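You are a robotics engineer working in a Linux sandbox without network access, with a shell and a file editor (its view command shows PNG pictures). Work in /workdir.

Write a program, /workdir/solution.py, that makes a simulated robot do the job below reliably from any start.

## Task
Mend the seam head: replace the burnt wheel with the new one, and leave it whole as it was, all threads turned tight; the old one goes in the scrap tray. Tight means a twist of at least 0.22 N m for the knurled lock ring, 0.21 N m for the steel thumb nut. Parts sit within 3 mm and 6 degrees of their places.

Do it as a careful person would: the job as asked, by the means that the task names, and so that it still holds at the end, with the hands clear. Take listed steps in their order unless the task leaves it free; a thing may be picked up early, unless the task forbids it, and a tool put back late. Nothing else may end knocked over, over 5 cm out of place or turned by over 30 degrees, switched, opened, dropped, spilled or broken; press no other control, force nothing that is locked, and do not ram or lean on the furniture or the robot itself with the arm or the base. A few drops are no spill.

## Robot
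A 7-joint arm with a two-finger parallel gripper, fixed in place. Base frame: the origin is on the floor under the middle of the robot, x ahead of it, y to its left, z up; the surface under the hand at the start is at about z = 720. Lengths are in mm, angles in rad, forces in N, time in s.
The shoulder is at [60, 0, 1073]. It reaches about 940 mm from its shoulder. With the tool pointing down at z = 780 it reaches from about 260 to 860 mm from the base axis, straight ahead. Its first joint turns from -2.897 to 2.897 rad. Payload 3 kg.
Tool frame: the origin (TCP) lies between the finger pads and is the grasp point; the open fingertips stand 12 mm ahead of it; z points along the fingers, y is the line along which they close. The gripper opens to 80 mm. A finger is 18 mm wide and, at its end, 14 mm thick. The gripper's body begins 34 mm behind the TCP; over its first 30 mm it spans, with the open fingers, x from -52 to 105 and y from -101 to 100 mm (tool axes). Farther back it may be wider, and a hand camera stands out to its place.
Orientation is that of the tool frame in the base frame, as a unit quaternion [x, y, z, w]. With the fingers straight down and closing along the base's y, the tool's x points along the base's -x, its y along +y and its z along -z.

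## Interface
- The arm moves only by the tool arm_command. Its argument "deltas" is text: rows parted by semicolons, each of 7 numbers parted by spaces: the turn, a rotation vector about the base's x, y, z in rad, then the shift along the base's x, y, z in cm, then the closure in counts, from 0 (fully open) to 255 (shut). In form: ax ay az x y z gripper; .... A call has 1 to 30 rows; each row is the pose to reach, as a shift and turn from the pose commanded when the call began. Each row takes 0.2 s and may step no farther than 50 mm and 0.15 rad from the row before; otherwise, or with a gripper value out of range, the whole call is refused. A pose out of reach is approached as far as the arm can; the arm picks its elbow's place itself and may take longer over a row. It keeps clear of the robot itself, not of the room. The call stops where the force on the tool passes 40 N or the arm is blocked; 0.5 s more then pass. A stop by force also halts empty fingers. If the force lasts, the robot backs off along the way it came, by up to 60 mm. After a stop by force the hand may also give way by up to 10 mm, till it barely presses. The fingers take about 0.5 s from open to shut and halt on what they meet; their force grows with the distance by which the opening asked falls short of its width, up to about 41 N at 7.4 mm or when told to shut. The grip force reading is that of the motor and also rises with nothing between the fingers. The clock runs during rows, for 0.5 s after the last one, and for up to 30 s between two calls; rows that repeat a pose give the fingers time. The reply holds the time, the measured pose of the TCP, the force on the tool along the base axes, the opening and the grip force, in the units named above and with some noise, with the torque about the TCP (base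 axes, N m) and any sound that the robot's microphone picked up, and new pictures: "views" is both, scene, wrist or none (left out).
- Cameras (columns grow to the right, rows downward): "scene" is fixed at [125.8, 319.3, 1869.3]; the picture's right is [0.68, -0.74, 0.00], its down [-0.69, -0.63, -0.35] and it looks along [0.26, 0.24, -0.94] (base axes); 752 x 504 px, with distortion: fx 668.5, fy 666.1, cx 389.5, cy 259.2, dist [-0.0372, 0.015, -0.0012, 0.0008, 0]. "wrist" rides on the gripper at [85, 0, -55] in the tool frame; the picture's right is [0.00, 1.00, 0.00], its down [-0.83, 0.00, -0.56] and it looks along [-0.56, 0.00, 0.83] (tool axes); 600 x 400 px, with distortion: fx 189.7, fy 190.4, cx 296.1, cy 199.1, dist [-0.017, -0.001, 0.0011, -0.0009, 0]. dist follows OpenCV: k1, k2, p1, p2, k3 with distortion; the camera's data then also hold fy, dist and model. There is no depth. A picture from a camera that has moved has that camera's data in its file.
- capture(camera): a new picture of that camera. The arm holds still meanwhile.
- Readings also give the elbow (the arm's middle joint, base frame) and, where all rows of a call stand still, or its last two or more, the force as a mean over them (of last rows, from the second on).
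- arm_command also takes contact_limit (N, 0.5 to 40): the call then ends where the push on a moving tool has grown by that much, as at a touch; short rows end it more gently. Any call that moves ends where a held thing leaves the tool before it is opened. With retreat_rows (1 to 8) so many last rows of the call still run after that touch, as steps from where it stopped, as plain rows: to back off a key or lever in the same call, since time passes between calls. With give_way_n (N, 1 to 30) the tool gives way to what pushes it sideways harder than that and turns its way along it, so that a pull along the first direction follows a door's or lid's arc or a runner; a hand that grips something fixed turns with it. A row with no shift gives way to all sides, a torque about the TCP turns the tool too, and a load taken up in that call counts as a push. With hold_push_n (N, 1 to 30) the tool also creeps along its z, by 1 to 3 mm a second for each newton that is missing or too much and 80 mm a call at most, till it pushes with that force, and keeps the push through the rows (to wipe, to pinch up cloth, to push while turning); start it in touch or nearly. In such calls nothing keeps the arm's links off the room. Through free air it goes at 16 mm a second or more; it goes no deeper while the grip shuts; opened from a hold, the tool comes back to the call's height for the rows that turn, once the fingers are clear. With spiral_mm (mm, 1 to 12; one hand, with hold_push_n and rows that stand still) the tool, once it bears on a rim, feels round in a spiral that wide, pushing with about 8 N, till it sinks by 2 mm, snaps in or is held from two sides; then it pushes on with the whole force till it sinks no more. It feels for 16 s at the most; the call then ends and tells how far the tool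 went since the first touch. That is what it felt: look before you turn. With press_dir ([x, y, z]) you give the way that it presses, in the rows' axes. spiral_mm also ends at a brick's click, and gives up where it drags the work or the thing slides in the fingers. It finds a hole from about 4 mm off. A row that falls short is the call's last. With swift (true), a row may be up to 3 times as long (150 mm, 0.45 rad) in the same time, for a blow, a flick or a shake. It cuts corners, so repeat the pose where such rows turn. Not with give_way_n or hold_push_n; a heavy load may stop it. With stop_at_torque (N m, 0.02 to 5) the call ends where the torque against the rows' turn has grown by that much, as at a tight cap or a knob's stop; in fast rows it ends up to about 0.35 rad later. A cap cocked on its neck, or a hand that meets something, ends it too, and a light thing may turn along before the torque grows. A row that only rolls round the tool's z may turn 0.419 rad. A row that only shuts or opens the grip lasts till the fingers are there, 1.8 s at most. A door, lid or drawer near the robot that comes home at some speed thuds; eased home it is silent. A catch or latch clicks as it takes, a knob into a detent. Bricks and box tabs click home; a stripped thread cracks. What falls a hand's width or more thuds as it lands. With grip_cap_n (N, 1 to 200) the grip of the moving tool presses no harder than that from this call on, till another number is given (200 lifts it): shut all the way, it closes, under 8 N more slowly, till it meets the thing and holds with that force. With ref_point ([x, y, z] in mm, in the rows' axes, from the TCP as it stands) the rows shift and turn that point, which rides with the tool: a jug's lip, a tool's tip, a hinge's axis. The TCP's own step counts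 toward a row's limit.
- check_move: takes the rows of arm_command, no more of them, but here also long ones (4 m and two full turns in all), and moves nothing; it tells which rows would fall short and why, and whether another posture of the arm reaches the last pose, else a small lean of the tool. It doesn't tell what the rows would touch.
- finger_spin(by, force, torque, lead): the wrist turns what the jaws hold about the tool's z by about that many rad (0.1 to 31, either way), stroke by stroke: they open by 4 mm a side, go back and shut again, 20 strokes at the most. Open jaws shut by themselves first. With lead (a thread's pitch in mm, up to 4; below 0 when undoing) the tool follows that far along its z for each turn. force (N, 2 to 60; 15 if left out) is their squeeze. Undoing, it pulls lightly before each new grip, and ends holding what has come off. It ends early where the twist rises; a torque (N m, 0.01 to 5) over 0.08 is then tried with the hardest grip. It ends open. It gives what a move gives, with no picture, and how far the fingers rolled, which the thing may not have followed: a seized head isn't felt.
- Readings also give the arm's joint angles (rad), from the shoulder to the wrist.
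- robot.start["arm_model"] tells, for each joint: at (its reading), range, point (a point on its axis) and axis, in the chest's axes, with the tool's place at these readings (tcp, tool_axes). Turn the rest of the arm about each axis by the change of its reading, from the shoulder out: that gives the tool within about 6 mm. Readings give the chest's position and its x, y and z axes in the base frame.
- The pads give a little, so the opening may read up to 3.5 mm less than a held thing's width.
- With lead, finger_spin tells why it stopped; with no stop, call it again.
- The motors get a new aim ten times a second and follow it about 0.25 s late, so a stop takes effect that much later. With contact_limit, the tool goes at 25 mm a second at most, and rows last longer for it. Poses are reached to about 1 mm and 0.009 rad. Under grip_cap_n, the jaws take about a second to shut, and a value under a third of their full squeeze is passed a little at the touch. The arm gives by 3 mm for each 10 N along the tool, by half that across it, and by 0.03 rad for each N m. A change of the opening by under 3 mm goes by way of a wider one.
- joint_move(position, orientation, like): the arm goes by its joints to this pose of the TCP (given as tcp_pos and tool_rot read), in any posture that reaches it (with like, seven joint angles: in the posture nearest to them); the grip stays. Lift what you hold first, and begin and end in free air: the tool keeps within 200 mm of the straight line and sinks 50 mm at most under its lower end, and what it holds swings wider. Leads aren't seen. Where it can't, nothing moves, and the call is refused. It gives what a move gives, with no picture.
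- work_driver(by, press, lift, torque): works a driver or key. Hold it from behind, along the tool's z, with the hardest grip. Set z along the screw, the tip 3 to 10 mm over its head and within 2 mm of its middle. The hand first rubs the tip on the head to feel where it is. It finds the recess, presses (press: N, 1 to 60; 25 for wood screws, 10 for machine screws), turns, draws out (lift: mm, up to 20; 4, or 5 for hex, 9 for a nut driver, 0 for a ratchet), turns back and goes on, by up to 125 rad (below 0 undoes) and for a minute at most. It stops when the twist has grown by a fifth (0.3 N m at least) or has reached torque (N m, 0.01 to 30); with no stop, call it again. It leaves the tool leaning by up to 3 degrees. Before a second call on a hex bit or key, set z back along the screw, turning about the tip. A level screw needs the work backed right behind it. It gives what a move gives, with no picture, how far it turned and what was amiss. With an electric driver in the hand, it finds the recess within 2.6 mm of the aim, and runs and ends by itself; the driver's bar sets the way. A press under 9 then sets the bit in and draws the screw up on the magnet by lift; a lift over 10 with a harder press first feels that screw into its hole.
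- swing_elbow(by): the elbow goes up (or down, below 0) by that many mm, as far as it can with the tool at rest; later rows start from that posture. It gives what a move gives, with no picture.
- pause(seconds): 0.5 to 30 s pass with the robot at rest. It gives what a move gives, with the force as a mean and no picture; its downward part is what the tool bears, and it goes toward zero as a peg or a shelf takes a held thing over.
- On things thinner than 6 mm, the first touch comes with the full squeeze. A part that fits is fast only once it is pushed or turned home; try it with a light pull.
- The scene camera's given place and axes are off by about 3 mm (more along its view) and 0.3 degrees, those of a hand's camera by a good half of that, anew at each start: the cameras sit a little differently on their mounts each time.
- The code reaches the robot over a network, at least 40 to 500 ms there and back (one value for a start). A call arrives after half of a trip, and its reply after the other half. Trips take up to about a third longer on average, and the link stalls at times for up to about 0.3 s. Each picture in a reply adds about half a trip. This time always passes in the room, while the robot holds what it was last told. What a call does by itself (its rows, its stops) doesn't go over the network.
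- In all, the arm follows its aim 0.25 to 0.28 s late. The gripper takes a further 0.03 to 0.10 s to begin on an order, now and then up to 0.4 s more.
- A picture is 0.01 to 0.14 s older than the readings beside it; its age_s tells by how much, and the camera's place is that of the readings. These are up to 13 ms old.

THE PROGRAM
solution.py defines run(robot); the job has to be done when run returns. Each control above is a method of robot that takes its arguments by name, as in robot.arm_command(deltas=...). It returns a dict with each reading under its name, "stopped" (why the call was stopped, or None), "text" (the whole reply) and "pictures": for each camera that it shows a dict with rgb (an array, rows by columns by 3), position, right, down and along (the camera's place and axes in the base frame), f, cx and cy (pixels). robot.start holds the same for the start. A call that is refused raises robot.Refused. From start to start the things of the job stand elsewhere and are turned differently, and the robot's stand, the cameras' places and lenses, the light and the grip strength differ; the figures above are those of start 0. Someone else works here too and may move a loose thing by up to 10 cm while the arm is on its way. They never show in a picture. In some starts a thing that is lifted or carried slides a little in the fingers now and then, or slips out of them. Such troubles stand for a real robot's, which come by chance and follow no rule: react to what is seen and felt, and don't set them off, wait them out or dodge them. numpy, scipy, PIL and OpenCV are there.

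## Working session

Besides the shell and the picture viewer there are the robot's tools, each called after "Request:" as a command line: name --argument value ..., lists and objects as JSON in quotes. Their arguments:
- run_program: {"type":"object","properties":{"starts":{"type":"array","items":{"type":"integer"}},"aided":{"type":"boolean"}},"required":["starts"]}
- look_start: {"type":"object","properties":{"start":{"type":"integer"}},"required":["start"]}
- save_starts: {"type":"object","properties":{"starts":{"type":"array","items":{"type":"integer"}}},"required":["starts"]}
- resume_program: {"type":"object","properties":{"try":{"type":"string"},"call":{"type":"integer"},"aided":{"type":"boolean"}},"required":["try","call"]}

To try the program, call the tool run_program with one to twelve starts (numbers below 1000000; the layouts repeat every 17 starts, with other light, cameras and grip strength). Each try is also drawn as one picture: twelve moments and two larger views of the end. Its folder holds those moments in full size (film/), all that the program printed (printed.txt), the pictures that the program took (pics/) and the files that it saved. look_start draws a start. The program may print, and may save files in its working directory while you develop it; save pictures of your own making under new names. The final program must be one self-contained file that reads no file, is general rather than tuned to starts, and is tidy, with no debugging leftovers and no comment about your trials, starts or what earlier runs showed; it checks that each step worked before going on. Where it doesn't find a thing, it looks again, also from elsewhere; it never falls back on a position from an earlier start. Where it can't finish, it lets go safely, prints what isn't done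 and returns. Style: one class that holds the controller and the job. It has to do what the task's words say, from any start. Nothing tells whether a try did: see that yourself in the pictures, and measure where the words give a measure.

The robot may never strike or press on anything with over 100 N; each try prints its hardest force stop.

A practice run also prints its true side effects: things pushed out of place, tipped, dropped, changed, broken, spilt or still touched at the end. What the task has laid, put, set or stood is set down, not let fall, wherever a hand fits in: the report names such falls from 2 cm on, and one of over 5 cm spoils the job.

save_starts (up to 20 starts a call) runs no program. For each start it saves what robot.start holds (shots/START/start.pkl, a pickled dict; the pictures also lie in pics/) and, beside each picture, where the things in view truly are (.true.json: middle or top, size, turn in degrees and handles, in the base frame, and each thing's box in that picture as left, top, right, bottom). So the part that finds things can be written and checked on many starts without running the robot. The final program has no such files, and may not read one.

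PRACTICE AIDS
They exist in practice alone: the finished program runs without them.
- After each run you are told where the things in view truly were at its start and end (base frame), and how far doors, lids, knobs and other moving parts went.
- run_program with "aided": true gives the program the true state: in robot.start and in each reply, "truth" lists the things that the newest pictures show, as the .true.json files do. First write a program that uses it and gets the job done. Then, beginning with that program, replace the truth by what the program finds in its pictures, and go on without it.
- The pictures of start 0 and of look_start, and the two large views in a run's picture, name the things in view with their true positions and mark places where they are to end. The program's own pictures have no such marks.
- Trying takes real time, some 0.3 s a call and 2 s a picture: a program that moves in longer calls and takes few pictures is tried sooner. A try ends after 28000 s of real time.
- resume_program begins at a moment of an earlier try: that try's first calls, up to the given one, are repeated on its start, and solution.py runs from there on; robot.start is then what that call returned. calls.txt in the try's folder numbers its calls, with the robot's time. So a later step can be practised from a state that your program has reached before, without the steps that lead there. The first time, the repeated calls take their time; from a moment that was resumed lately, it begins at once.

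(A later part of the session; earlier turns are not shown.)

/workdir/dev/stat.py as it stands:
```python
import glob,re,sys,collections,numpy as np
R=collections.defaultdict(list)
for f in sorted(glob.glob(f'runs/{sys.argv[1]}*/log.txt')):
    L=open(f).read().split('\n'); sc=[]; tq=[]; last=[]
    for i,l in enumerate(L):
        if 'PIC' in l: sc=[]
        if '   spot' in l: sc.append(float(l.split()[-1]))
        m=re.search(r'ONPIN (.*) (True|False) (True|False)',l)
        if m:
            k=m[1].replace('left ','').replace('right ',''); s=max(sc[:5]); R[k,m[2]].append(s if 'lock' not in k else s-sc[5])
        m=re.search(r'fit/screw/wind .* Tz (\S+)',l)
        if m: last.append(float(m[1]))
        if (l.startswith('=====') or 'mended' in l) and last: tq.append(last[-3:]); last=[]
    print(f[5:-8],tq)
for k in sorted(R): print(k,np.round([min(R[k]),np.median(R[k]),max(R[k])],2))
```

```bash
cd /workdir && sed -n 800,1292p core.py
```

```text
        return self.best_in_reach(options)

    def grasp_merit(self, part, yaw, room):
        failures = sum(abs(yaw - tried) < 20 * DEG for tried in part.tried_yaws)
        return min(room, 20) - 2 * abs(yaw - self.parking_yaw()) - 10 * failures

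    def parking_yaw(self):
        return self.head[3] + 90 * DEG

    def note_grip(self, pose, tilt=0.0):
        self.grip = SimpleNamespace(offset=self.tool_rot.inv().apply(pose[:3] - self.tool[:3]),
                                    turn=self.tool[3] - pose[3], lean=self.tool[4] - tilt)

    def held_pose(self):
        return np.append(self.tool[:3] + self.tool_rot.apply(self.grip.offset), self.tool[3] - self.grip.turn)

    def carrying_stance(self, place, yaw):
        """The stance near a yaw that stands the held part on a place, square to that yaw."""
        stance = np.array([*place[:3], yaw + fold(self.grip.turn - self.held.roll, self.held.step), self.grip.lean])
        stance[:3] -= attitude(stance).apply(self.grip.offset)
        return stance

    def grips(self, part):
        return part.width[0] < self.now['gripper_width'] < part.width[1]

    def close_on(self, part, stance):
        """Comes down round a part and shuts the fingers on it; tells whether they hold it."""
        self.jaws(part.gap)
        if not self.lower(stance):
            if self.tool[2] > stance[2] + 4:
                raise InterruptedError(f'the hand met something on its way down to the {part.name}')
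            self.move(self.aim + 0.8 * RISE)
        self.jaws(0)
        return self.grips(part)

    def feel_spindle(self, ring, stance):
        """Finds the height at which the palm meets the spindle; the fingers then barely reach the ring."""
        expected = self.head[2] + ring.pin - PALM
        stance = stance + (expected - stance[2]) * RISE
        if not self.lower(stance + 4 * RISE) or self.lower(stance - 7 * RISE, stride=1):
            raise InterruptedError('the tip of the spindle was not where it should be')
        ring.lowest = self.tool[2]
        self.move(self.aim + 3 * RISE)

    @staticmethod
    def lose(part, why):
        """Breaks off, and has the part looked for before the next attempt."""
        part.astray = True
        raise InterruptedError(f'the {part.name} {why}')

    def lift(self, part):
        """Lifts the gripped part off the table, or off its pin by feel."""
        self.note_grip(part.pose)
        self.grip.offset[1] = 0
        self.held, part.tried_yaws = part, []
        goal = self.aim + (self.head[2] + part.pin + 5 - part.pose[2] if part.on_pin else 10) * RISE
        if not any(self.move(goal, stride=5, contact_limit=20) for _ in range(4)):
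            self.held = None
            self.lose(part, 'did not come up')
        part.on_pin = False

    def take_off(self, part):
        """Takes a part off its pin."""
        stance = self.grasp_stance(part, self.stroke(part)[0] if part.thread else self.head[3] + part.roll, part.lean)
        self.jaws(part.gap)
        self.travel(stance, above=self.head[2] + max(part.pin, part.seat + part.height) + 28 - stance[2])
        if part.kind == 'ring':
            self.feel_spindle(part, stance)
        if part.thread:
            self.pinch(part, stance[3])
            self.unscrew(part)
        elif not self.close_on(part, stance):
            self.lose(part, 'was not between the fingers')
        self.lift(part)

    def pick_up(self, part, deliver):
        """Takes a part from the table, after a last look at it from just above."""
        for _ in range(TRIES):
            stance = wanted = self.choose_grasp(part, deliver)
            if wanted is None:
                stance = self.choose_grasp(part, self.park)
            if stance is None:
                raise RuntimeError(f'there is no way to grasp the {part.name}')
            self.jaws(OPEN)
            self.travel(stance, above=50)
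            before = part.pose
            if not self.locate(self.look(), part, before, 130):
                self.lose(part, 'is not where it was')
            turn = fold(part.pose[3] - before[3], part.step)
            if norm((part.pose - before)[:2]) < 6 and abs(turn) < 10 * DEG:
                break
        else:
            self.lose(part, 'does not keep still')
        part.tried_yaws.append(stance[3])
        if not self.close_on(part, self.grasp_stance(part, stance[3] + turn, stance[4])):
            self.lose(part, 'was not between the fingers')
        self.lift(part)
        if wanted is None:
            raise InterruptedError(f'the {part.name} needs another grasp')

    def set_down(self, part, stance, level):
        """Lowers the held part until it rests at a level, and lets go."""
        self.travel(stance, above=35)
        if self.lower(stance + 5 * RISE, stride=5) and self.lower(stance - 10 * RISE, stride=2):
            raise InterruptedError(f'nothing bore the {part.name}')
        if self.tool[2] > stance[2] + 5.5:
            self.mark_blocked(self.held_pose())
            raise InterruptedError(f'something lies under the {part.name}')
        part.pose, self.held = self.held_pose(), None
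        part.pose[2] = level
        self.jaws(part.gap)
        self.rise()

    def parking_stance(self, part):
        """The stance that stands the held part on a free spot, from which it can be taken to be fitted."""
        spots = placed(lattice(np.arange(-340, -80, 20), np.arange(-340, 341, 20), [0]).reshape(-1, 3), self.head)
        spots = spots[norm(spots[:, :2] - self.shoulder, axis=1) > 350]
        putting = self.carrying_stance(np.zeros(3), self.parking_yaw())
        taking = np.array([0, 0, part.hold, self.parking_yaw(), part.lean])
        footprint = edges_of(part, np.array([0, 0, 0, putting[3] - self.grip.turn]))[:, 0] * [1, 1, 0]
        room = np.min([self.clearance(footprint + spots[:, None], part).min(1) - 15,
                       self.hand_clearance(part, putting, spots), self.hand_clearance(part, taking, spots)], 0)
        merit = np.minimum(room, 28) - 0.03 * norm(spots - self.head[:3], axis=1)
        stance = self.best_in_reach(zip(merit[room > 0], putting + np.pad(spots[room > 0], ((0, 0), (0, 2)))))
        if stance is None:
            raise RuntimeError(f'there is no room to put the {part.name} down')
        return stance

    def park(self, part):
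        """Stands the held part on the table, after a look at it and at what lies about."""
        self.travel(self.parking_stance(part), above=55)
        picture = self.look()
        if not part.astray:
            self.see_grip(picture)
        picture = self.past_load(picture)
        for thing in self.loose_things(but=part):
            shown = in_view(picture, self.project(picture, edges_of(thing, thing.pose))).mean()
            if norm((thing.pose - self.tool[:4])[:2]) < 250 and (thing.radius or shown > 0.85):
                self.locate(picture, thing, thing.pose, 120)
        self.set_down(part, self.parking_stance(part), self.head[2])

    def tray_stance(self, part):
        """The stance that stands the held part in the tray. Leaning outward, the hand reaches farthest."""
        facing = self.bearing(self.tray.pose)
        options = []
        for short in (0, 10):
            floor = placed([-short, 0, TRAY_FLOOR], np.append(self.tray.pose[:3], facing))
            for yaw in facing + np.arange(75, 181, 15) * DEG:
                stance = np.array([*floor, yaw, self.grip.lean])
                stance[:3] -= attitude(stance).apply(self.grip.offset)
                room = self.hand_clearance(self.tray, stance)
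                options.append((self.grasp_merit(self.tray, yaw, room / 3) - short, stance))
        stance = self.best_in_reach(options)
        if stance is None:
            raise InterruptedError('the scrap tray was out of reach')
        return stance

    def scrap(self, part):
        """Lays the held part in the tray, looking at the tray before and after."""
        for _ in range(TRIES):
            before = self.tray.pose
            lookout = self.tray_stance(part)
            lookout[:3] = placed([110, 0, 80], lookout)
            lookout[2] = max(lookout[2], self.safe_height(lookout))
            self.travel(lookout)
            picture = self.look()
            self.see_grip(picture)
            if not self.locate(self.past_load(picture), self.tray, before, 150):
                self.search(self.tray)
            if norm((self.tray.pose - before)[:2]) < 8:
                break
        stance = self.tray_stance(part)
        self.tray.tried_yaws.append(stance[3])
        self.set_down(part, stance, self.head[2] + TRAY_FLOOR)
        if not self.locate(self.look(), self.tray, self.tray.pose, 150):
            self.search(self.tray)
        if block_distance(part.pose[:3], self.tray.pose, self.tray.half, 0, 99) > 15 - part.radius:
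            raise InterruptedError(f'the {part.name} is not in the tray')

    # ---- parts that went astray ----

    def find_on_pin(self, part):
        """Looks whether a part is on its pin, and notes how high. The dark ring shows by hiding the washer."""
        seat = self.seat(part)
        self.travel(np.array([*seat[:2], self.head[2] + CLEAR, self.head[3], 0]))
        picture = self.look()
        heights = np.unique(np.linspace(0, SHANK if part.kind == 'wheel' else part.thread, 5))
        scores = [self.spot(picture, part, seat + [0, 0, height, 0], 2.5)[1] for height in heights]
        needed = self.spot(picture, self.washer, self.seat(self.washer), 2.5)[1] if part.kind == 'ring' else 0.5
        part.on_pin = max(scores) > needed
        if part.on_pin:
            part.pose = seat + [0, 0, heights[np.argmax(scores)], 0]
        return part.on_pin

    def likely_places(self, wrist, scene, part):
        """Where a round part may lie, the likeliest first.

        That is where it seems to stand, or where both pictures show a patch on the bare table.
        """
        near = np.array([*part.pose[:2], self.head[2], part.pose[3]])
        blocks = self.blocks(part)
        wrist = self.without(wrist, blocks[1:])
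        found = [self.spot(wrist, part, near, 450), self.spot(wrist, part, self.head + [0, 0, PLATE[2], 0], 120)]
        beyond = norm(lattice(*[np.arange(-75, 76, 3)] * 2), axis=2) - part.radius
        disc, around = beyond < -3, abs(beyond - 22) < 8
        (_, *from_afar), (points, bare, seen) = (
            self.bare_table(self.without(picture, blocks), near + [0, 0, 14, 0], 3) for picture in (scene, wrist))
        cover = np.minimum(local_mean(~bare, seen, disc), 1 - ndimage.minimum_filter(local_mean(*from_afar, disc), 7))
        scores = ndimage.gaussian_filter(cover - 1.3 * local_mean(~bare, seen, around), 2)
        scores *= 1 - norm(points[..., :2] - near[:2], axis=2) / 1500
        scores *= (self.room_at(points) > 5) & (norm(points[..., :2] - self.shoulder, axis=2) < REACH)
        for _ in range(3):
            best = np.unravel_index(scores.argmax(), scores.shape)
            found.append((np.append(points[best][:2], near[2:]), scores[best] + 0.2))
            scores[norm(points - points[best], axis=2) < 40] = 0
        return [place for place, score in sorted(found, key=score_of, reverse=True)
                if score > 0.4 and norm(place[:2] - self.shoulder) < REACH]

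    def close_views(self, part, place):
        """Two pictures of a place from as low as there is room, without the known things that lie about."""
        pictures = []
        for turn in (0, 90 * DEG):
            stance = np.array([*place[:3], self.bearing(place) + turn, 0]) + 70 * RISE
            while stance[2] < self.head[2] + CLEAR and self.hand_clearance(part, stance) < 25:
                stance[2] += 30
            with suppress(InterruptedError):
                self.travel(stance)
                pictures.append(self.without(self.look(), map(block_of, self.loose_things(but=part))))
        return pictures

    def inspect(self, part, place):
        """The waist and axis of a round part, if a close look finds it at a place."""
        pictures = self.close_views(part, place)
        score, waist, axis = self.match_lying(pictures, part, place) if pictures else (0, None, None)
        if score < 0.45:
            return None
        part.pose = np.append(waist[:2], place[2:])
        if part.reversible and axis[2] < 0:
            axis = -axis
        if axis[2] > 0.7 and np.mean([self.spot(picture, part, part.pose, 6)[1] for picture in pictures]) > 0.7:
            axis = RISE[:3]
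        return waist, axis

    def find_lying(self, part):
        """The waist and axis of a round part that may have fallen."""
        views, visited = self.lookouts(part.pose), []
        for wrist, scene in zip(views, views):
            for place in self.likely_places(wrist, scene, part)[:3]:
                if all(norm(place[:3] - other[:3]) > 10 for other in visited):
                    visited.append(place)
                    found = self.inspect(part, place)
                    if found:
                        return found
        raise RuntimeError(f'the {part.name} is nowhere to be seen')

    def take_tipped(self, part, waist, axis):
        """Takes a tipped part across its axis, so that leaning the hand sets it upright, or nearer to that."""
        tilt, middle = np.arccos(np.clip(axis[2], -1, 1)), self.bearing(waist) + 45 * DEG
        if tilt > 120 * DEG and part.kind == 'wheel':
            raise RuntimeError(f'the {part.name} lies upside down, too wide for the fingers')

        def righted(stance):
            """The lean that does most for the part, and the tilt that is left then."""
            ideal = stance[4] - np.arctan2(axis[:2] @ [np.cos(stance[3]), np.sin(stance[3])], axis[2])
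            lean = np.clip(ideal, LEANS[0], LEANS[-1])
            return lean, abs(ideal - lean)

        options = []
        for turn in np.arange(0, 360, 20) * DEG:
            askew = abs(np.sin(tilt) * np.sin(turn))
            for lean in LEANS if askew < 0.4 else []:
                stance = np.array([*waist, middle + fold(np.arctan2(axis[1], axis[0]) + turn - middle), lean])
                stance[:3] -= attitude(stance).apply([0, 0, 6])
                stance[2] = max(stance[2], part.pose[2] + 1.5 + 12 * np.cos(lean) + 9 * abs(np.sin(lean)))
                room = self.hand_clearance(part, stance)
                if room > -5:
                    options.append((self.grasp_merit(part, stance[3], room) - 40 * (righted(stance)[1] + askew), stance))
        stance = self.best_in_reach(options)
        if stance is None:
            raise RuntimeError(f'there is no way to grasp the fallen {part.name}')
        self.travel(stance, above=45)
        part.tried_yaws.append(stance[3])
        if not self.close_on(part, stance):
            self.lose(part, 'was not between the fingers')
        lean, left = righted(stance)
        foot = attitude(stance) * attitude(np.append(stance[:4], lean)).inv()
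        foot = waist - foot.apply([0, 0, max(resting_height(part, left), 11)])
        self.note_grip(np.append(foot, stance[3] - part.roll), tilt=stance[4] - lean)
        self.held, part.tried_yaws = part, []

    def recover(self, part):
        """Finds a part that went astray: on its pin, standing, or tipped over, in which case it is taken up."""
        self.rise()
        self.jaws(OPEN)
        if self.find_on_pin(part):
            part.astray = False
        elif part is self.bridge:
            self.search(part)
            part.astray = False
        else:
            waist, axis = self.find_lying(part)
            part.astray = axis[2] < np.cos(12 * DEG)
            if part.astray:
                self.take_tipped(part, waist, axis)

    # ---- fitting ----

    def fit(self, part):
        """Puts the held part over its pin and down on its seat, and turns a thread tight."""
        seat = self.seat(part)
        rest = seat + [0, 0, part.thread, 0]
        depth = part.pin - part.seat - part.thread
        self.travel(self.carrying_stance(rest, seat[3] + part.roll), above=depth + 20)
        if not self.see_grip(self.look()) and not part.doubted:
            part.doubted = True
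            self.lose(part, 'does not seem to sit straight in the fingers')
        goal = self.carrying_stance(rest, seat[3] + part.roll)
        self.move(goal + (depth + 8) * RISE, stride=4)
        for _ in range(4):
            self.lower(goal - 4 * RISE, stride=3, guided=True)
            height = self.tool[2]
            if 2.5 < height - goal[2] < 12 and self.see_grip(self.look()):
                goal[2] = self.carrying_stance(rest, seat[3] + part.roll)[2]
            if height < goal[2] + 2.5:
                break
            self.send([(self.aim, 0)], hold_push_n=4 if part is self.bridge else 8, spiral_mm=3, press_dir=[0, 0, -1])
            if self.tool[2] > height - 1.5:
                raise InterruptedError(f'the {part.name} did not go over its pin')
            goal[:2] = self.tool[:2]
        if abs(self.tool[2] - goal[2]) > 3.5 or norm((self.held_pose() - rest)[:2]) > 4:
            raise InterruptedError(f'the {part.name} did not come to its seat')
        part.pose, part.on_pin, self.held = rest, True, None
        if part.thread:
            self.screw(part)
        self.jaws(part.gap)
        self.rise()

    def stroke(self, part):
        """The yaws between which a knurled part is turned, both square to its flats."""
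        if part.kind == 'ring':
            return self.head[3] + np.array([22.5, 157.5]) * DEG
        facing = self.bearing(part.pose)
        return facing + fold(self.head[3] - facing, part.step) + np.array([-67.5, 157.5]) * DEG

    def pinch(self, part, yaw):
        stance = self.grasp_stance(part, yaw, 0)
        if not any(self.close_on(part, stance - deeper * RISE) for deeper in (0, 0.3, 0.6, 1, 2)):
            self.lose(part, 'was not between the fingers')

    def regrip(self, part, toward):
        """Lets go, turns back by whole flats and takes the part again."""
        yaw = toward + fold(self.tool[3] - toward, part.step)
        if abs(yaw - self.tool[3]) > abs(toward - self.tool[3]) + 5 * DEG:
            yaw += np.sign(self.tool[3] - toward) * part.step
        stance = self.grasp_stance(part, yaw, 0)
        if stance[2] < part.lowest + 3:
            self.roll(stance + 2.5 * RISE, part.gap)
        elif self.roll(stance, part.gap, then=[(stance, part.gap), (stance, 0)]) and self.grips(part):
            return
        self.pinch(part, yaw)

    def wind(self, part, yaw, press=0.0, swing=ROLL, **options):
        """Turns the gripped part about its own axis to a yaw of the tool, following its thread."""
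        start, seat = self.tool, self.seat(part)[2]
        centre, before = complex(*part.pose[:2]), complex(*start[:2])

        def lead(turn):
            return np.clip(part.pose[2] + part.pitch * turn / (2 * np.pi), seat, seat + part.thread) - part.pose[2]

        rows = []
        for to in np.linspace(self.aim[3], yaw, int(abs(yaw - self.aim[3]) / swing) + 2):
            place = centre + (before - centre) * np.exp(1j * (to - start[3]))
            rows.append((np.array([place.real, place.imag, start[2] + lead(to - start[3]) - press, to, 0]), 0))
        whole = self.follow(rows, **options)
        turn = self.tool[3] - start[3]
        if whole and abs(turn) > 2:
            felt = (complex(*self.tool[:2]) - before * np.exp(1j * turn)) / (1 - np.exp(1j * turn))
            centre = 0.5 * centre + 0.4 * felt + 0.1 * complex(*self.seat(part)[:2])
        part.pose = np.array([centre.real, centre.imag, part.pose[2] + lead(turn), part.pose[3]])
        if abs(complex(*self.tool[:2]) - centre) > 6:
            raise InterruptedError(f'the hand was pushed off the {part.name}')
        return whole

    def comes_off(self, part):
        """Tries the gripped part with light pulls, for as long as it follows them."""
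        start, height = self.tool, -np.inf
        while self.tool[2] > height + 0.6 and self.grips(part):
            height = self.tool[2]
            if height > start[2] + 3.5:
                return True
            self.move(self.aim + (height + 7 - self.aim[2]) * RISE, stride=1.5, contact_limit=7)
        self.lower(start)
        self.jaws(part.gap)
        return False

    def unscrew(self, part):
        """Turns the part off its thread. Fingers that barely reach the ring are kept from riding up."""
        first, last = self.stroke(part)
        seat = self.seat(part)[2]
        for _ in range(int((part.thread / part.pitch + 5) * 2 * np.pi / (last - first))):
            shallow = self.tool[2] - part.lowest - (part.pose[2] - seat) / 2 if part.kind == 'ring' else 0
            self.wind(part, last, press=np.clip(shallow, 0, 2))
            if part.pose[2] > seat + part.thread - 0.01:
                height = self.tool[2]
                if self.comes_off(part):
                    part.pose[2] += self.tool[2] - height
                    return
            self.regrip(part, first)
        raise RuntimeError(f'the {part.name} does not come off')

    def screw(self, part):
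        """Runs the part down its thread, then tightens it in small steps by the twist that is felt.

        A twist doesn't count while the palm rubs on the spindle.
        """
        first, last = self.stroke(part)
        needed = part.thread / part.pitch * 2 * np.pi
        turned = twist = firm = 0.0
        careful = snug_steps = 0
        self.regrip(part, last)
        while turned < needed + 6 * np.pi and firm < TIGHT and snug_steps < 20:
            start = self.aim[3]
            if careful or twist > 0.12:
                self.wind(part, start - 0.04)
                careful = max(careful - 1, 0)
            elif not self.wind(part, first, press=0.8 if turned < 2 * np.pi else 0.0, stop_at_torque=0.15,
                               swing=ROLL if turned + start - first < needed - np.pi else ROLL / 2):
                careful = 3
            turned += max(start - self.aim[3], 0.01)
            before, twist = twist, self.now['torque'][2]
            rubs = self.tool[2] < part.lowest + 0.25
            if not rubs:
                firm = max(firm, min(before, twist), twist - 0.12)
            snug_steps += firm > SNUG
            if firm < TIGHT and (self.aim[3] < first + 0.02 or rubs and twist > 0.12 or not self.grips(part)):
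                self.regrip(part, last)
                careful = max(careful, 3 * (twist > 0.12))
        if firm < SNUG:
            raise InterruptedError(f'the {part.name} did not turn tight')
        if turned < needed - 3 * np.pi:
            raise InterruptedError(f'the {part.name} jammed before it was down')

    # ---- the job ----

    def carry(self, part, deliver):
        """Takes a part from where it is and delivers it. After a mishap it is put down or found, and taken anew."""
        for _ in range(3 * TRIES):
            try:
                if self.held and (part.astray or deliver != self.park):
                    self.park(part)
                if part.astray:
                    self.recover(part)
                    continue
                if part.on_pin:
                    self.take_off(part)
                elif not self.held:
                    self.pick_up(part, deliver)
                deliver(part)
                return
            except InterruptedError as mishap:
                print(f'Trying again: {mishap}.')
                if not self.held:
                    self.jaws(max(self.gap, part.gap))
        raise RuntimeError(f'the {part.name} could not be put in its place')

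    def withdraw(self):
        """Puts down what is held, on the spot if need be, and lifts the open hand clear."""
        with suppress(*self.troubles):
            if self.held:
                self.park(self.held)
        with suppress(*self.troubles):
            if self.held:
                self.lower(self.aim + (self.head[2] - self.aim[2]) * RISE)
            self.held = None
            self.jaws(min(self.now['gripper_width'] + 12, OPEN))
            self.rise()
            self.move(self.aim + 60 * RISE)

    def run(self):
        try:
            self.survey()
            while self.steps:
                self.carry(*self.steps[0][:2])
                self.steps.pop(0)
            print('The seam head is mended.')
        except self.troubles as trouble:
            print(f'Stopped: {trouble}.')
            print('Not done:', ', '.join(f'{verb} the {part.name}' for part, _, verb in self.steps))
        self.withdraw()


def run(robot):
    SeamHeadRepair(robot).run()
```

```bash
cd /workdir && cat devwrap.py | head -80; cat dev/one.py; ./lg 030_start36 400 440 220 | cut -c1-220
```

```text
# ======== development logging ========
import pickle, traceback, time
np.set_printoptions(suppress=True, precision=2, linewidth=200)
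class Dev(SeamHeadRepair):
    def __init__(s, robot):
        s.f = open('log.txt', 'w', buffering=1); s.n = 0; s.calls = 0; s.truth = None
        for nm in ('arm_command', 'capture', 'check_move', 'joint_move', 'pause', 'swing_elbow'):
            def wrap(fn):
                def g(**k):
                    r = fn(**k); s.calls += 1; s.watch(r); return r
                return g
            setattr(s, '_' + nm, wrap(getattr(robot, nm)))
        start = dict(robot.start); start.setdefault('arm_model', dict(point=[[60, 0, 1073]]))
        super().__init__(SimpleNamespace(start=start, Refused=robot.Refused, **{nm: getattr(s, '_' + nm) for nm in ('arm_command', 'capture', 'check_move', 'joint_move', 'pause', 'swing_elbow')}))
        if STATE:
            import base64; old = pickle.loads(base64.b64decode(STATE))
            for t, o in zip(s.things, old['things']):
                t.__dict__.update({k: v for k, v in o.__dict__.items() if k in t.__dict__ and k not in KINDS[t.kind] and k not in PLAIN})
            for k in ('shoulder', 'gap', 'mount', 'head', 'room', 'aim', 'aim_rot', 'calls', 'table_tint'):
                if k in old: setattr(s, k, old[k])
            if 'left' in old: s.steps = s.steps[-old['left']:]
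            s.read_tool(s.aim[3]); s.survey = lambda: None
    last = {}
    def watch(s, r):
        T = r.get('truth') if isinstance(r, dict) else None
        if not T: return
        seen = {}
        for x in T: seen.setdefault(x['name'], []).append(x)
        for nm, xs in seen.items():
            for x in xs:
                c = np.array(x.get('centre', x.get('top'))); tcp = np.array(r.get('tcp_pos', s.now['tcp_pos']))
                if getattr(s, 'held', None) and s.held.name.split()[-2:] == nm.split()[-2:] and norm(c - tcp) < 40:
                    o = Rotation.from_quat(r.get('tool_rot', s.now['tool_rot'])).inv().apply(c - tcp); b = s.last.get('held')
                    if b is None or b[0] != nm or norm(o - b[1]) > 1.6:
                        s.last['held'] = (nm, o); s.L('   HELD' if b is None or b[0] != nm else '   SLIDE', s.calls, nm, o, 'tilt', x.get('tilt'), 'yaw', x['yaw'])
                    s.last.setdefault(nm, []).append(c)
                elif all(norm(c - b) > 4 for b in s.last.get(nm, [])):
                    if nm in s.last and norm(c - tcp) > 40: s.L('   MOVED', s.calls, nm, c, 'tilt', x.get('tilt'), 'yaw', x['yaw'], 'from', s.last[nm][-1], 'tcp', tcp)
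                    s.last.setdefault(nm, []).append(c)
    def L(s, *a): print(*a, file=s.f)
    def who(s): return '/'.join(f.name for f in traceback.extract_stack()[:-2] if hasattr(SeamHeadRepair, f.name) and f.name not in ('run', 'mend', 'carry', 'move', 'send', 'follow', 'roll'))[-26:]
    def send(s, rows, **o):
        try: return super().send(rows, **o)
        except s.robot.Refused as e: s.L('REFUSED', e); raise
        finally:
            n = s.now; e = s.tool - rows[-1][0]
            std = ('clock','tcp_pos','tool_rot','contact_force','torque','gripper_width','finger_force','joint angles','elbow','chest position','chest axes',"joints allow a turn about the tool's z of",'mean force')
            ex = [l[:(42 if 'as was asked' in l or 'amount asked' in l else 260)] for l in n['text'].split('\n') if l.split(':')[0] not in std and 'stops so far' not in l]
            s.L(s.calls, n['clock'], s.who(), np.round(s.tool * [1, 1, 1, 1 / DEG, 1 / DEG], 1), 'e', np.round(e * [1, 1, 1, 1 / DEG, 1 / DEG], 1), 'F', n['contact_force'], 'Tz', n['torque'][2], 'w', n['gripper_width'], n['finger_force'], *ex, *(['q', n['joint angles']] if 'travel' in s.who() else []))
    def in_reach(s, *a):
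        r = super().in_reach(*a)
        if not r: s.L('   not in reach', a[-1])
        return r
    def look(s, camera='wrist'):
        r = s.robot.capture(camera=camera); s.n += 1; s.truth = r.get('truth')
        pickle.dump(dict(pic=r['pictures'][camera], tcp=s.now['tcp_pos'], rot=s.now['tool_rot'], w=s.now['gripper_width'], cam=camera, truth=s.truth, state=s.state()), open(f'p{s.n:02d}.pkl', 'wb'))
        cv2.imwrite(f'p{s.n:02d}.png', r['pictures'][camera]['rgb'][:, :, ::-1])
        s.L('   PIC', s.n, camera, s.who())
        return s.prepare(r['pictures'][camera], camera)
    def true(s, th, p):
        T = [x for x in s.truth or [] if 'centre' in x and x['name'].split()[-2:] == th.name.split()[-2:]]
        if not T: return ''
        T = min(T, key=lambda x: norm(x['centre'][:2] - p[:2]))
        return f"err {p[:3] + [0, 0, th.height / 2] - T['centre']} yaw {fold(p[3] / DEG - T['yaw'], 90):.1f} tilt {T['tilt']}"
    def locate(s, pic, th, *a, **k):
        r = super().locate(pic, th, *a, **k)
        s.L('   LOCATE', th.name, r, th.pose, s.true(th, th.pose) if r else '')
        return r
    def spot(s, *a, **k):
        r = super().spot(*a, **k); s.L('   spot', r[0], round(float(r[1]), 2)); return r
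    def fit_edges(s, *a, **k):
        r = super().fit_edges(*a, **k); s._share = r[1]; return r
    def see_grip(s, picture):
        part = s.held; r = super().see_grip(picture); s.L('   GRIP', part.name, r, round(s._share, 2), s.grip.offset, round(s.grip.turn / DEG, 1), round(s.grip.lean / DEG, 1), s.true(part, s.held_pose())); return r
    def likely_places(s, *a):
        r = super().likely_places(*a); s.L('   PLACES', *r[:5]); return r
    def match_lying(s, pics, part, near):
        r = super().match_lying(pics, part, near); s.L('   LYING', part.name, near, round(r[0], 2), r[1], r[2], 'tilt', round(np.arccos(r[2][2].clip(-1, 1)) / DEG), s.true(part, np.append(r[1] - [0, 0, part.height / 2], 0))); return r

_init = Dev.__init__
def _one(s, robot):
    _init(s, robot); s.steps = s.steps[:1]
Dev.__init__ = _one
401 705.6 fit [648.1 1. 908. 179.2 44.6] e [0.3 0.4 -0.1 -0.5 -0.1] F [0.0,-0.4,-1.8] Tz 0.01 w 51.6 36.8
402 711.6 fit/lower [647.5 0.3 832.4 179.2 44.6] e [-0.3 -0.3 13.3 -0.5 -0.1] F [-1.2,-0.9,-1.2] Tz 0.0 w 51.6 37.1 ST 27
403 714.0 fit/lower [647.4 0.3 818.9 179.8 44.8] e [0. 0.1 2.8 0.1 0.1] F [-0.4,-3.1,4.8] Tz 0.0 w 51.6 37.3
404 714.8 fit/lower [647.4 0.3 819. 179.8 44.7] e [0. 0. 0.1 0. -0.1] F [0.7,-3.5,-2.9] Tz -0.04 w 51.6 36.6
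405 716.0 fit/lower [647.4 0.3 819. 179.9 44.7] e [-0.1 0.4 2.9 0.2 0. ] F [-0.4,-0.9,0.0] Tz 0.02 w 51.6 37.0 ST 2
406 717.3 fit/jaws [647.5 0.6 819. 179.8 44.7] e [0.1 0.3 0. -0.1 -0. ] F [0.0,-0.1,-0.1] Tz -0.01 w 63.6 0.1
407 719.0 fit/rise [647.7 1.1 941.2 179.8 44.7] e [0.3 0.8 0.1 -0.1 -0. ] F [0.7,-0.7,0.5] Tz 0.03 w 63.6 0.0
408 719.9 jaws [647.8 1.1 941.2 179.8 44.7] e [0.4 0.8 0.1 -0.1 -0. ] F [0.2,-0.7,0.2] Tz 0.02 w 79.4 0.1
410 722.3 find_on_pin/travel [646.7 0.7 940.4 179.9 0.2] e [-0.7 0.4 -0.7 -0. 0.2] F [-0.1,-0.2,0.1] Tz -0.02 w 79.4 0.1 q [-0.775,0.391,0.813,2.053,-0.382,0.846,-2.88]
411 727.8 find_on_pin/travel [650.7 1.2 940.4 -0.2 0. ] e [0.4 0.5 -0.7 -0.1 0. ] F [-0.1,0.0,0.4] Tz 0.02 w 79.4 0.1 q [-0.297,0.298,0.311,2.047,-0.12,0.813,0.087]
 PIC 38 wrist find_on_pin
 spot [649.94 1.28 803.11 -0. ] 0.77
 ONPIN clamp flange True True 0.0
===== fibre washer fit call 412 t 727.8 23:00:20
415 732.1 pick_up/travel [370.3 183.6 940.6 120.8 -0. ] e [-0.2 0.1 -0.5 0.2 -0. ] F [-1.1,0.2,-0.1] Tz 0.03 w 79.4 0.0 q [0.077,-0.389,0.506,2.817,0.297,0.686,-1.787]
416 734.1 pick_up/travel [370.3 183.5 940.1 120.5 45. ] e [-0.2 0. -1. -0.1 0. ] F [0.1,0.8,-0.5] Tz 0.0 w 79.4 0.1 q [-0.361,-0.515,1.244,2.737,-0.368,0.84,-1.037]
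417 735.6 pick_up/travel [370.6 184.1 940.5 90.2 45. ] e [0.1 0.6 -0.6 -0. 0. ] F [-0.9,0.1,0.5] Tz 0.06 w 79.4 0.1 q [-0.745,-0.398,1.538,2.499,-0.202,1.197,-0.77]
418 737.0 pick_up/travel [371. 183. 785.9 90.2 45.3] e [0.5 -0.5 -1. 0. 0.3] F [0.2,0.6,1.1] Tz 0.02 w 79.4 0.1 q [-1.328,-0.7,2.21,2.473,0.052,0.85,-0.792]
 PIC 39 wrist pick_up
 spot [370.62 181.59 721.11 -1.57] 0.97
 LOCATE fibre washer True [370.62 181.62 721.11 -1.57] err [0.62 0.62 1.61] yaw -0.8 tilt 0
420 738.1 pick_up/close_on/jaws [370.8 183.3 786.2 90.3 45. ] e [0.3 -0.2 -0.7 0.1 0. ] F [-1.0,0.0,-0.2] Tz -0.02 w 49.7 0.1
421 741.3 pick_up/close_on/lower [371.3 184.1 736.7 90.3 45. ] e [0.7 0.5 -0.2 0.1 0. ] F [-0.1,-0.8,0.2] Tz -0.02 w 49.7 0.2
422 742.7 pick_up/close_on/jaws [371.3 184.1 736.7 90.3 45. ] e [0.7 0.5 -0.2 0.1 0. ] F [-0.1,-0.1,0.4] Tz 0.0 w 38.5 36.9
 HELD 423 fibre washer [-6.44 0.24 10.82] tilt 0 yaw -179.0
423 743.8 pick_up/lift [371.2 184.1 746.2 90.3 45. ] e [0.6 0.5 -0.7 0.1 0. ] F [0.1,0.0,0.3] Tz -0.03 w 38.5 37.4
 not in reach [647.87 0.68 830.7 3.14 0.79]
425 746.2 fit/travel/rise [370.6 182.1 940.9 90.4 45. ] e [-0. -1.5 -0.2 0.2 0. ] F [0.5,-0.8,0.7] Tz -0.01 w 38.5 36.9 q [-0.733,-0.372,1.522,2.503,-0.229,1.201,-0.752]
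427 749.5 fit/travel [648.6 1.4 941.6 180.4 44.9] e [0.7 0.7 0.5 0.4 -0.1] F [0.4,0.7,-0.8] Tz 0.02 w 38.5 36.8 q [-2.292,-0.531,2.066,2.381,-0.885,-0.571,-2.11]
428 750.3 fit/travel [649.2 1.1 918.4 180.4 45. ] e [1.3 0.4 -0.3 0.4 0. ] F [0.0,-1.1,-0.1] Tz -0.02 w 38.5 36.4 q [-2.414,-0.524,2.238,2.41,-0.698,-0.572,-2.307]
 PIC 40 wrist fit
 GRIP fibre washer True 0.99 [-8.69 -0.36 13.34] 180.1 45.0 err [0.5 0.42 0.33] yaw -0.7 tilt 0
430 751.8 fit [647.5 0.8 906.4 180.3 45. ] e [0.5 0.5 -0.3 0.3 0. ] F [0.4,0.0,0.2] Tz 0.0 w 38.5 36.3
431 755.1 fit/lower [648.4 1.3 869.1 179.9 44.4] e [1.4 1. 42.4 -0.1 -0.6] F [0.2,-0.2,-0.3] Tz -0.01 w 38.5 37.3 out of reach,approached as far as the arm can: row 14 (row 14: joint 1,6 at its end (1 is at the shoulder)
432 757.1 fit/lower [648.8 1.8 860.6 180. 43.7] e [0.4 0.5 33.9 0. -1.3] F [-3.0,-2.6,-0.3] Tz 0.0 w 38.5 37.3 out of reach,approached as far as the arm can: row 7 (row 7: joint 1,6 at its end (1 is at the shoulder); sho
433 758.5 fit/lower [648.8 1.6 857.9 180.2 43.2] e [0.3 0.1 31.2 0.2 -1.9] F [-0.9,0.5,-0.1] Tz 0.02 w 38.5 36.6 ST 4
434 759.8 fit/lower [648.9 1.5 857.8 180.2 43.1] e [0.2 -0.2 31.1 0.2 -2. ] F [-1.8,-0.2,0.4] Tz -0.01 w 38.5 37.0 ST 4
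435 771.0 fit [647.9 0.4 852.5 180.2 43.1] e [-1. -1.1 -5.3 -0. -0. ] F [-3.1,-2.3,1.7] Tz 0.02 w 38.5 37.4 out of reach,approached as far as the arm can: row 1 (row 1: joint 1,6 at its end (1 is at the shoulder); short 
436 771.7 fit/lower [647.9 0.4 852.5 180.2 43.1] e [0. 0. 25.8 0.2 -2. ] F [-2.8,-3.0,0.5] Tz 0.0 w 38.5 36.7 out of reach,approached as far as the arm can: row 1 (row 1: joint 1,6 at its end (1 is at the shoulder); shor
437 773.1 fit/lower [648.1 0.3 849.9 179.9 42.6] e [0.5 0.2 23.2 -0.1 -2.5] F [-6.3,-4.2,3.8] Tz -0.01 w 38.5 36.5 out of reach,approached as far as the arm can: row 4 (row 4: joint 1,6 at its end (1 is at the shoulder);
438 774.5 fit/lower [647.6 0.1 847.4 179.5 42.6] e [0.1 0.2 20.7 -0.4 -2.5] F [-1.3,-0.3,-1.2] Tz 0.0 w 38.5 36.3 out of reach,approached as far as the arm can: row 4 (row 4: joint 1,6 at its end (1 is at the shoulder); 
439 775.8 fit/lower [647.6 0.1 847.3 179.6 42.7] e [0.1 0. 20.6 -0.4 -2.3] F [-1.6,-0.6,0.2] Tz 0.02 w 38.5 36.6 ST 3
440 788.3 fit [647.7 -0.1 845.9 179.5 42.6] e [0.1 -0.2 -1.4 -0.1 -0.1] F [-3.0,-1.0,0.1] Tz 0.01 w 38.5 36.8 out of reach,approached as far as the arm can: row 1 (row 1: joint 1,6 at its end (1 is at the shoulder); shor
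!!! Trying again: the fibre washer did not go over its pin.
```

```bash
cd /workdir && ./lg 030_start44 200 245 220 | cut -c1-220; python dev/stat.py 030
```

```text
200 414.9 take_off/unscrew/regrip [459.5 600.8 851.9 67.8 0.1] e [-0.1 -0.4 0.3 -0. 0.1] F [0.4,-0.7,-0.5] Tz 0.02 w 40.2 43.0
201 417.2 take_off/unscrew/wind [459.9 601.5 852.7 203. 0.1] e [0. 0.1 0.2 0.4 0.1] F [0.8,0.4,-0.6] Tz -0.02 w 40.2 42.7
202 418.8 take_off/unscrew/comes_off [459.5 600.9 859.3 202.7 0.1] e [-0.4 -0.5 -0.4 0.2 0.1] F [0.5,0.7,-0.9] Tz -0.05 w 40.2 43.1
203 421.6 take_off/lift [459.8 601.3 892. 202.7 0. ] e [-0.1 -0.1 -16.1 0.2 0. ] F [0.6,1.1,0.6] Tz 0.04 w 11.4 42.9 ST 10
!!! Trying again: the knurled lock ring slipped out.
204 423.0 jaws [459.9 601.6 893.1 202.7 -0.3] e [0.1 0.3 1.1 -0. -0.3] F [-0.5,0.1,-0.3] Tz 0.02 w 53.2 0.1
205 424.0 recover/rise [459.5 600.9 942.4 202.8 -0.1] e [-0.3 -0.4 1.2 0.1 -0.1] F [0.3,1.1,-0.6] Tz 0.01 w 53.2 0.1
206 425.0 recover/jaws [459.6 601. 942.5 202.7 -0. ] e [-0.2 -0.3 1.3 -0. -0.1] F [0.4,0.3,-0.1] Tz 0.0 w 79.6 0.0
208 430.1 recover/find_on_pin/travel [460.3 601.9 942.5 44.6 0.1] e [0.8 0.1 1.3 -0.5 0.1] F [0.0,0.3,-0.5] Tz 0.0 w 79.6 0.0 q [0.723,0.7,0.346,1.419,-0.244,1.066,0.333]
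 PIC 16 wrist recover/find_on_pin
 spot [459.11 601.43 824.18 0.79] 0.3
 spot [461.11 603.43 826.43 0.79] 0.37
 spot [461.11 603.43 828.68 0.79] 0.47
 spot [461.11 602.43 830.93 0.79] 0.51
 spot [460.11 602.43 833.18 0.79] 0.5
 spot [457.11 601.43 815.18 0.79] 0.03
210 431.3 take_off/jaws [459.3 602.6 942.1 44.9 0.1] e [-0.2 0.8 0.9 -0.1 0.1] F [-0.6,-0.7,0.2] Tz -0.01 w 53.5 0.0
212 432.8 take_off/travel [459.8 601.8 941.6 67.6 0.1] e [0.3 -0. 0.4 0. 0.1] F [0.3,-0.3,-0.2] Tz 0.01 w 53.5 0.1 q [0.677,0.712,0.41,1.417,-0.298,1.075,-0.04]
213 433.6 take_off/travel [459.6 601.6 912. 67.4 0.1] e [0.1 -0.2 0.8 -0.1 0.1] F [0.8,0.0,1.0] Tz 0.01 w 53.5 0.1 q [0.682,0.749,0.398,1.433,-0.312,1.023,-0.028]
214 437.2 ake_off/feel_spindle/lower [459.1 601.8 853.4 67.4 0.1] e [-0.4 -0. 0.2 -0.1 0.1] F [0.0,-0.1,-0.4] Tz 0.02 w 53.5 0.1
215 439.7 ake_off/feel_spindle/lower [459.5 601.9 847.8 67.4 -0. ] e [-0. 0.1 5.6 -0.1 -0. ] F [0.4,-0.9,1.4] Tz 0.01 w 53.5 0.0 ST 10
216 440.8 ake_off/feel_spindle/lower [459.5 602. 847.8 67.4 0.1] e [-0. 0.2 5.6 -0.1 0.1] F [-0.8,0.1,0.2] Tz -0.01 w 53.5 0.0 ST 3
217 441.6 take_off/feel_spindle [459.7 602. 851.1 67.4 0. ] e [0.2 0. 0.3 -0. -0.1] F [0.0,-0.3,0.3] Tz -0.02 w 53.5 0.0
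218 442.4 e_off/pinch/close_on/lower [459.6 601.9 850.9 67.4 0. ] e [0.1 0.1 -0.1 -0.1 0. ] F [0.0,0.2,-0.5] Tz 0.02 w 53.5 0.1
219 443.9 ke_off/pinch/close_on/jaws [460.1 601.7 850.8 67.7 0. ] e [0.6 -0.1 -0.2 0.2 0. ] F [0.3,-0.3,0.0] Tz 0.0 w 42.7 43.3
220 445.9 take_off/unscrew/wind [458.8 601.6 851. 153.8 0. ] e [-0.4 -0.7 -0.4 -48.8 0. ] F [-0.6,0.4,-0.8] Tz -0.06 w 43.4 42.6 ST 7
221 449.5 take_off/unscrew/regrip [460.2 601.9 851.4 63.6 0.3] e [0.7 0.1 0.4 -0.2 0.3] F [0.5,0.4,0.0] Tz -0.01 w 43.4 43.1
222 452.2 take_off/unscrew/wind [439. 612. 851.4 152.3 -0.8] e [-20. 9.8 -0.5 -50.2 -0.8] F [-3.3,3.2,-0.6] Tz -0.1 w 31.5 43.0 ST 7
!!! Trying again: the hand was pushed off the knurled lock ring.
223 453.6 jaws [441.1 611. 851.3 152.1 -0.8] e [2.1 -1. -0.1 -0.3 -0. ] F [0.1,0.6,-0.8] Tz 0.03 w 54.1 0.1
224 455.0 take_off/travel/rise [442.1 610.5 940.4 152. -0.8] e [3.1 -1.5 -0.8 -0.4 -0. ] F [0.4,-0.7,-0.5] Tz 0.03 w 54.1 0.2 q [0.517,0.785,0.674,1.419,-0.497,1.115,-1.389]
226 455.9 take_off/travel [442.1 610.6 941.7 152. -0.1] e [3.1 -1.4 0.5 -0.4 -0.1] F [1.0,-1.5,0.1] Tz 0.0 w 54.1 0.1 q [0.522,0.778,0.668,1.422,-0.506,1.112,-1.381]
227 458.9 take_off/travel [461.4 601.3 941.5 66.9 0.2] e [1.9 -0.5 0.3 -0.6 0.2] F [0.0,0.9,-0.5] Tz 0.02 w 54.1 0.1 q [0.675,0.717,0.41,1.41,-0.297,1.08,-0.03]
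228 459.7 take_off/travel [460.2 600.6 910.5 67.2 0.1] e [0.7 -1.2 -0.7 -0.4 0.1] F [0.1,-0.2,0.5] Tz 0.03 w 54.1 0.0 q [0.681,0.75,0.398,1.435,-0.312,1.023,-0.024]
229 463.3 ake_off/feel_spindle/lower [461.3 600.8 853.2 67.2 0.1] e [1.8 -1. 0. -0.4 0.1] F [0.0,0.5,0.9] Tz -0.01 w 54.1 0.0
230 465.8 ake_off/feel_spindle/lower [461.3 601.1 847.8 67.2 0.1] e [1.8 -0.7 5.6 -0.4 0.1] F [0.6,-0.2,0.2] Tz 0.0 w 54.1 0.1 ST 10
231 467.1 ake_off/feel_spindle/lower [461.6 601. 847.8 67.2 0.1] e [2.1 -0.8 5.6 -0.4 0.1] F [0.1,-0.5,0.1] Tz 0.0 w 54.1 0.0 ST 3
232 468.1 take_off/feel_spindle [461.5 601.3 850.4 67.2 0.1] e [-0.1 0.3 -0.4 0. 0. ] F [0.6,-1.0,-0.7] Tz 0.0 w 54.1 0.0
233 469.0 e_off/pinch/close_on/lower [459.5 601.9 850. 67.6 0.2] e [-0. 0.1 -1. 0. 0.2] F [-1.0,-0.3,-0.6] Tz 0.01 w 54.1 0.1
234 470.0 ke_off/pinch/close_on/jaws [459.7 601.8 850. 67.6 0.3] e [0.2 -0. -1. 0. 0.3] F [-0.6,-0.2,0.2] Tz -0.01 w 40.5 43.2
235 472.2 take_off/unscrew/wind [459.6 601.6 850.1 202.8 0. ] e [0.2 -0.4 -0.5 0.3 0. ] F [-1.7,-3.5,0.6] Tz -0.02 w 40.5 42.9
236 476.8 take_off/unscrew/regrip [459.7 601.9 851. 68. 0.1] e [0.1 0.1 -0.2 0.1 0.1] F [2.4,-0.4,0.1] Tz 0.03 w 40.3 42.7
237 479.0 take_off/unscrew/wind [458.9 601. 851.1 202.8 0. ] e [-0.5 -0.8 -0.5 0.3 0. ] F [-1.5,-3.7,-0.1] Tz 0.0 w 40.3 43.0
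238 483.0 take_off/unscrew/regrip [459.4 601.4 851.3 68. -0.2] e [-0.1 -0.2 -0.5 0.1 -0.2] F [-0.3,-0.2,0.0] Tz 0.02 w 40.4 42.6
239 485.2 take_off/unscrew/wind [459.4 601.2 851.3 203.1 -0.1] e [-0.4 -0.4 -0.4 0.5 -0.1] F [-1.3,-4.4,0.2] Tz 0.0 w 40.4 43.0
240 486.8 take_off/unscrew/comes_off [459.1 601.5 857.1 202.6 0.1] e [-0.7 -0.1 -1.2 0.1 0.1] F [-0.3,-1.2,-2.8] Tz 0.01 w 40.4 42.7
 HELD 241 knurled lock ring [0.66 -0.09 10.9 ] tilt 0 yaw 46.0
241 489.4 take_off/lift [459.4 601.7 906.9 202.7 0.1] e [-0.4 0.1 -0.6 0.2 0.1] F [0.8,0.7,-1.3] Tz 0.0 w 40.4 43.0
 SLIDE 244 knurled lock ring [0.5 -0.13 13.6 ] tilt 0 yaw -22.0
244 494.6 park/travel/skim [274.6 644.3 794.6 135.3 -0. ] e [-0.8 -0.1 0.3 0.2 -0.1] F [-0.1,0.4,-0.4] Tz -0.01 w 40.1 42.6 q [0.778,0.88,0.545,1.632,-0.585,0.805,-0.782]
 PIC 17 wrist park
 GRIP knurled lock ring True 0.92 [0.91 -0.36 19.66] 157.6 -0.0 err [0.43 -0.14 2.43] yaw -0.2 tilt 0
 spot [291.83 545.38 721.18 -0.39] 0.98
 LOCATE left thumb nut True [291.82 545.52 721.18 -0.39] err [-0.18 1.52 1.18] yaw -0.4 tilt 0
 spot [335.73 533.28 721.18 -0.39] 0.0
 LOCATE right thumb nut False [400.58 433.13 721.18 -0.39] 
 spot [356.52 732.8 721.18 0.66] 0.89
 LOCATE new wheel True [356.18 733.77 721.18 0.6 ] err [0.18 0.77 1.18] yaw 0.6 tilt 0
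030_start27 [[0.34, 0.36, 0.41], [0.3, 0.37, 0.37], [0.26, 0.34, 0.48]]
030_start29 [[0.31, 0.39, 0.37], [0.23, 0.34, 0.53], [0.35, 0.35, 0.49]]
030_start34 [[0.35, 0.4, 0.37], [0.45, 0.32, 0.6], [0.23, 0.4, 0.66]]
030_start35 [[0.31, 0.4, 0.37], [0.34, 0.36, 0.45], [0.26, 0.39, 0.44]]
030_start36 [[0.34, 0.38, 0.38], [0.28, 0.36, 0.54], [0.41, 0.21, 0.51]]
030_start37 [[0.32, 0.36, 0.38], [0.21, 0.3, 0.66], [0.23, 0.27, 0.63]]
030_start44 [[0.35, 0.33, 0.52], [0.35, 0.37, 0.57], [0.34, 0.33, 0.65]]
030_start45 [[0.34, 0.41, 0.38], [0.21, 0.37, 0.37], [0.35, 0.37, 0.59]]
030_start46 [[0.39, 0.35, 0.67], [0.32, 0.38, 0.46], [0.28, 0.39, 0.6]]
030_start47 [[0.34, 0.42, 0.4], [0.35, 0.45, 0.37], [0.24, 0.35, 0.52]]
030_start49 [[0.35, 0.42, 0.91], [-0.13, 0.02, 0.51], [0.28, 0.24, 0.66]]
030_start50 [[0.34, 0.39, 0.36], [0.29, 0.38, 0.52], [0.26, 0.36, 0.4]]
('bearing bridge', 'False') [0.05 0.08 0.09]
('bearing bridge', 'True') [0.79 0.81 0.84]
('burnt wheel', 'False') [0.02 0.2  0.27]
('clamp flange', 'False') [0.12 0.15 0.2 ]
('clamp flange', 'True') [0.74 0.76 0.79]
('fibre washer', 'False') [-0.  0. -0.]
('fibre washer', 'True') [0.61 0.63 0.65]
('knurled lock ring', 'False') [-0.41 -0.31 -0.28]
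('knurled lock ring', 'True') [0.46 0.56 0.62]
('new wheel', 'True') [0.75 0.76 0.79]
('thumb nut', 'False') [-0.    0.03  0.16]
('thumb nut', 'True') [0.74 0.88 0.91]
('water swivel', 'False') [0. 0. 0.]
('water swivel', 'True') [0.6  0.64 0.71]
```

```bash
cd /workdir && for d in runs/02[2-9]* runs/030*; do [ -f $d/log.txt ] || continue; awk -v d=$d '/screw\/wind/ { for(i=1;i<=NF;i++) if($i=="w"){w=$(i+1)}; k=($3 ~ /unscrew/)?"un":"sc"; if(w>41.8){c[k]++; if($0 ~ / ST /) s[k]++} } END { if(c["un"]+c["sc"]>0) print d, "un",c["un"]+0,s["un"]+0,"sc",c["sc"]+0,s["sc"]+0 }' $d/log.txt; done; grep -n "pushed off" runs/02[2-9]*/log.txt runs/030*/log.txt | cut -c1-150; sed -n 80,140p devwrap.py | cut -c1-250
```

```text
runs/025_start21 un 5 0 sc 0 0
runs/029_start17 un 4 0 sc 0 0
runs/030_start44 un 1 0 sc 0 0
runs/030_start44/log.txt:252:!!! Trying again: the hand was pushed off the knurled lock ring.
        r = super().match_lying(pics, part, near); s.L('   LYING', part.name, near, round(r[0], 2), r[1], r[2], 'tilt', round(np.arccos(r[2][2].clip(-1, 1)) / DEG), s.true(part, np.append(r[1] - [0, 0, part.height / 2], 0))); return r
    def survey(s):
        super().survey(); s.L('HEAD', s.head, s.head[3] / DEG, s.mount[:3], s.mount[3:] / DEG, s.true(s.bridge, s.bridge.pose))
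    def state(s):
        return dict({k: v for k, v in s.__dict__.items() if k not in ('f', 'robot', 'now', 'n', 'truth', 'steps', 'survey', 'troubles') and k[0] != '_'}, left=len(getattr(s, 'steps', [])))
    def carry(s, part, deliver):
        s.L('=====', part.name, deliver.__name__, 'call', s.calls, 't', s.now['clock'], time.strftime('%X'))
        pickle.dump(s.state(), open(f'state{s.calls}.pkl', 'wb'))
        super().carry(part, deliver)

def run(robot):

    d = Dev(robot)
    import builtins; real = builtins.print
    def both(*a, **k):
        real(*a, **k)
        if 'file' not in k: real('!!!', *a, file=d.f)
    globals()['print'] = both
    d.run()
```

```bash
cd /workdir && for d in 025_start21 029_start17; do echo == $d; grep -E "unscrew|!!!" runs/$d/log.txt | awk '{for(i=1;i<=NF;i++) if($i=="w"){w=$(i+1)}; if (w>41.3 || $0 ~ /!!!/) print $1}' | tr '\n' ' '; echo; done; grep -n "ring.*slipped" runs/025_start21/log.txt runs/029_start17/log.txt | cut -c1-120;  grep -E "^22[02] " runs/030_start44/log.txt | cut -c1-600
```

```text
== 025_start21
145 149 152 153 156 157 160 161 164 165 168 169 170 !!! !!! 
== 029_start17
221 226 233 241 246 251 257 263 268 274 279 284 289 294 299 304 309 315 317 318 319 320 321 326 331 332 333 334 335 336 337 341 342 343 344 !!! 362 363 364 365 366 367 371 372 !!! 
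runs/029_start17/log.txt:149:!!! Trying again: the knurled lock ring slipped out.
220 445.9 take_off/unscrew/wind [458.8 601.6 851.  153.8   0. ] e [ -0.4  -0.7  -0.4 -48.8   0. ] F [-0.6, 0.4, -0.8] Tz -0.06 w 43.4 42.6 stopped in row 7: the force on the tool passed its limit at 40 N (the readings are from after the stop); the commanded pose is now the measured one
222 452.2 take_off/unscrew/wind [439.  612.  851.4 152.3  -0.8] e [-20.    9.8  -0.5 -50.2  -0.8] F [-3.3, 3.2, -0.6] Tz -0.1 w 31.5 43.0 stopped in row 7: the force on the tool passed its limit at 40 N (the readings are from after the stop); the commanded pose is now the measured one
```

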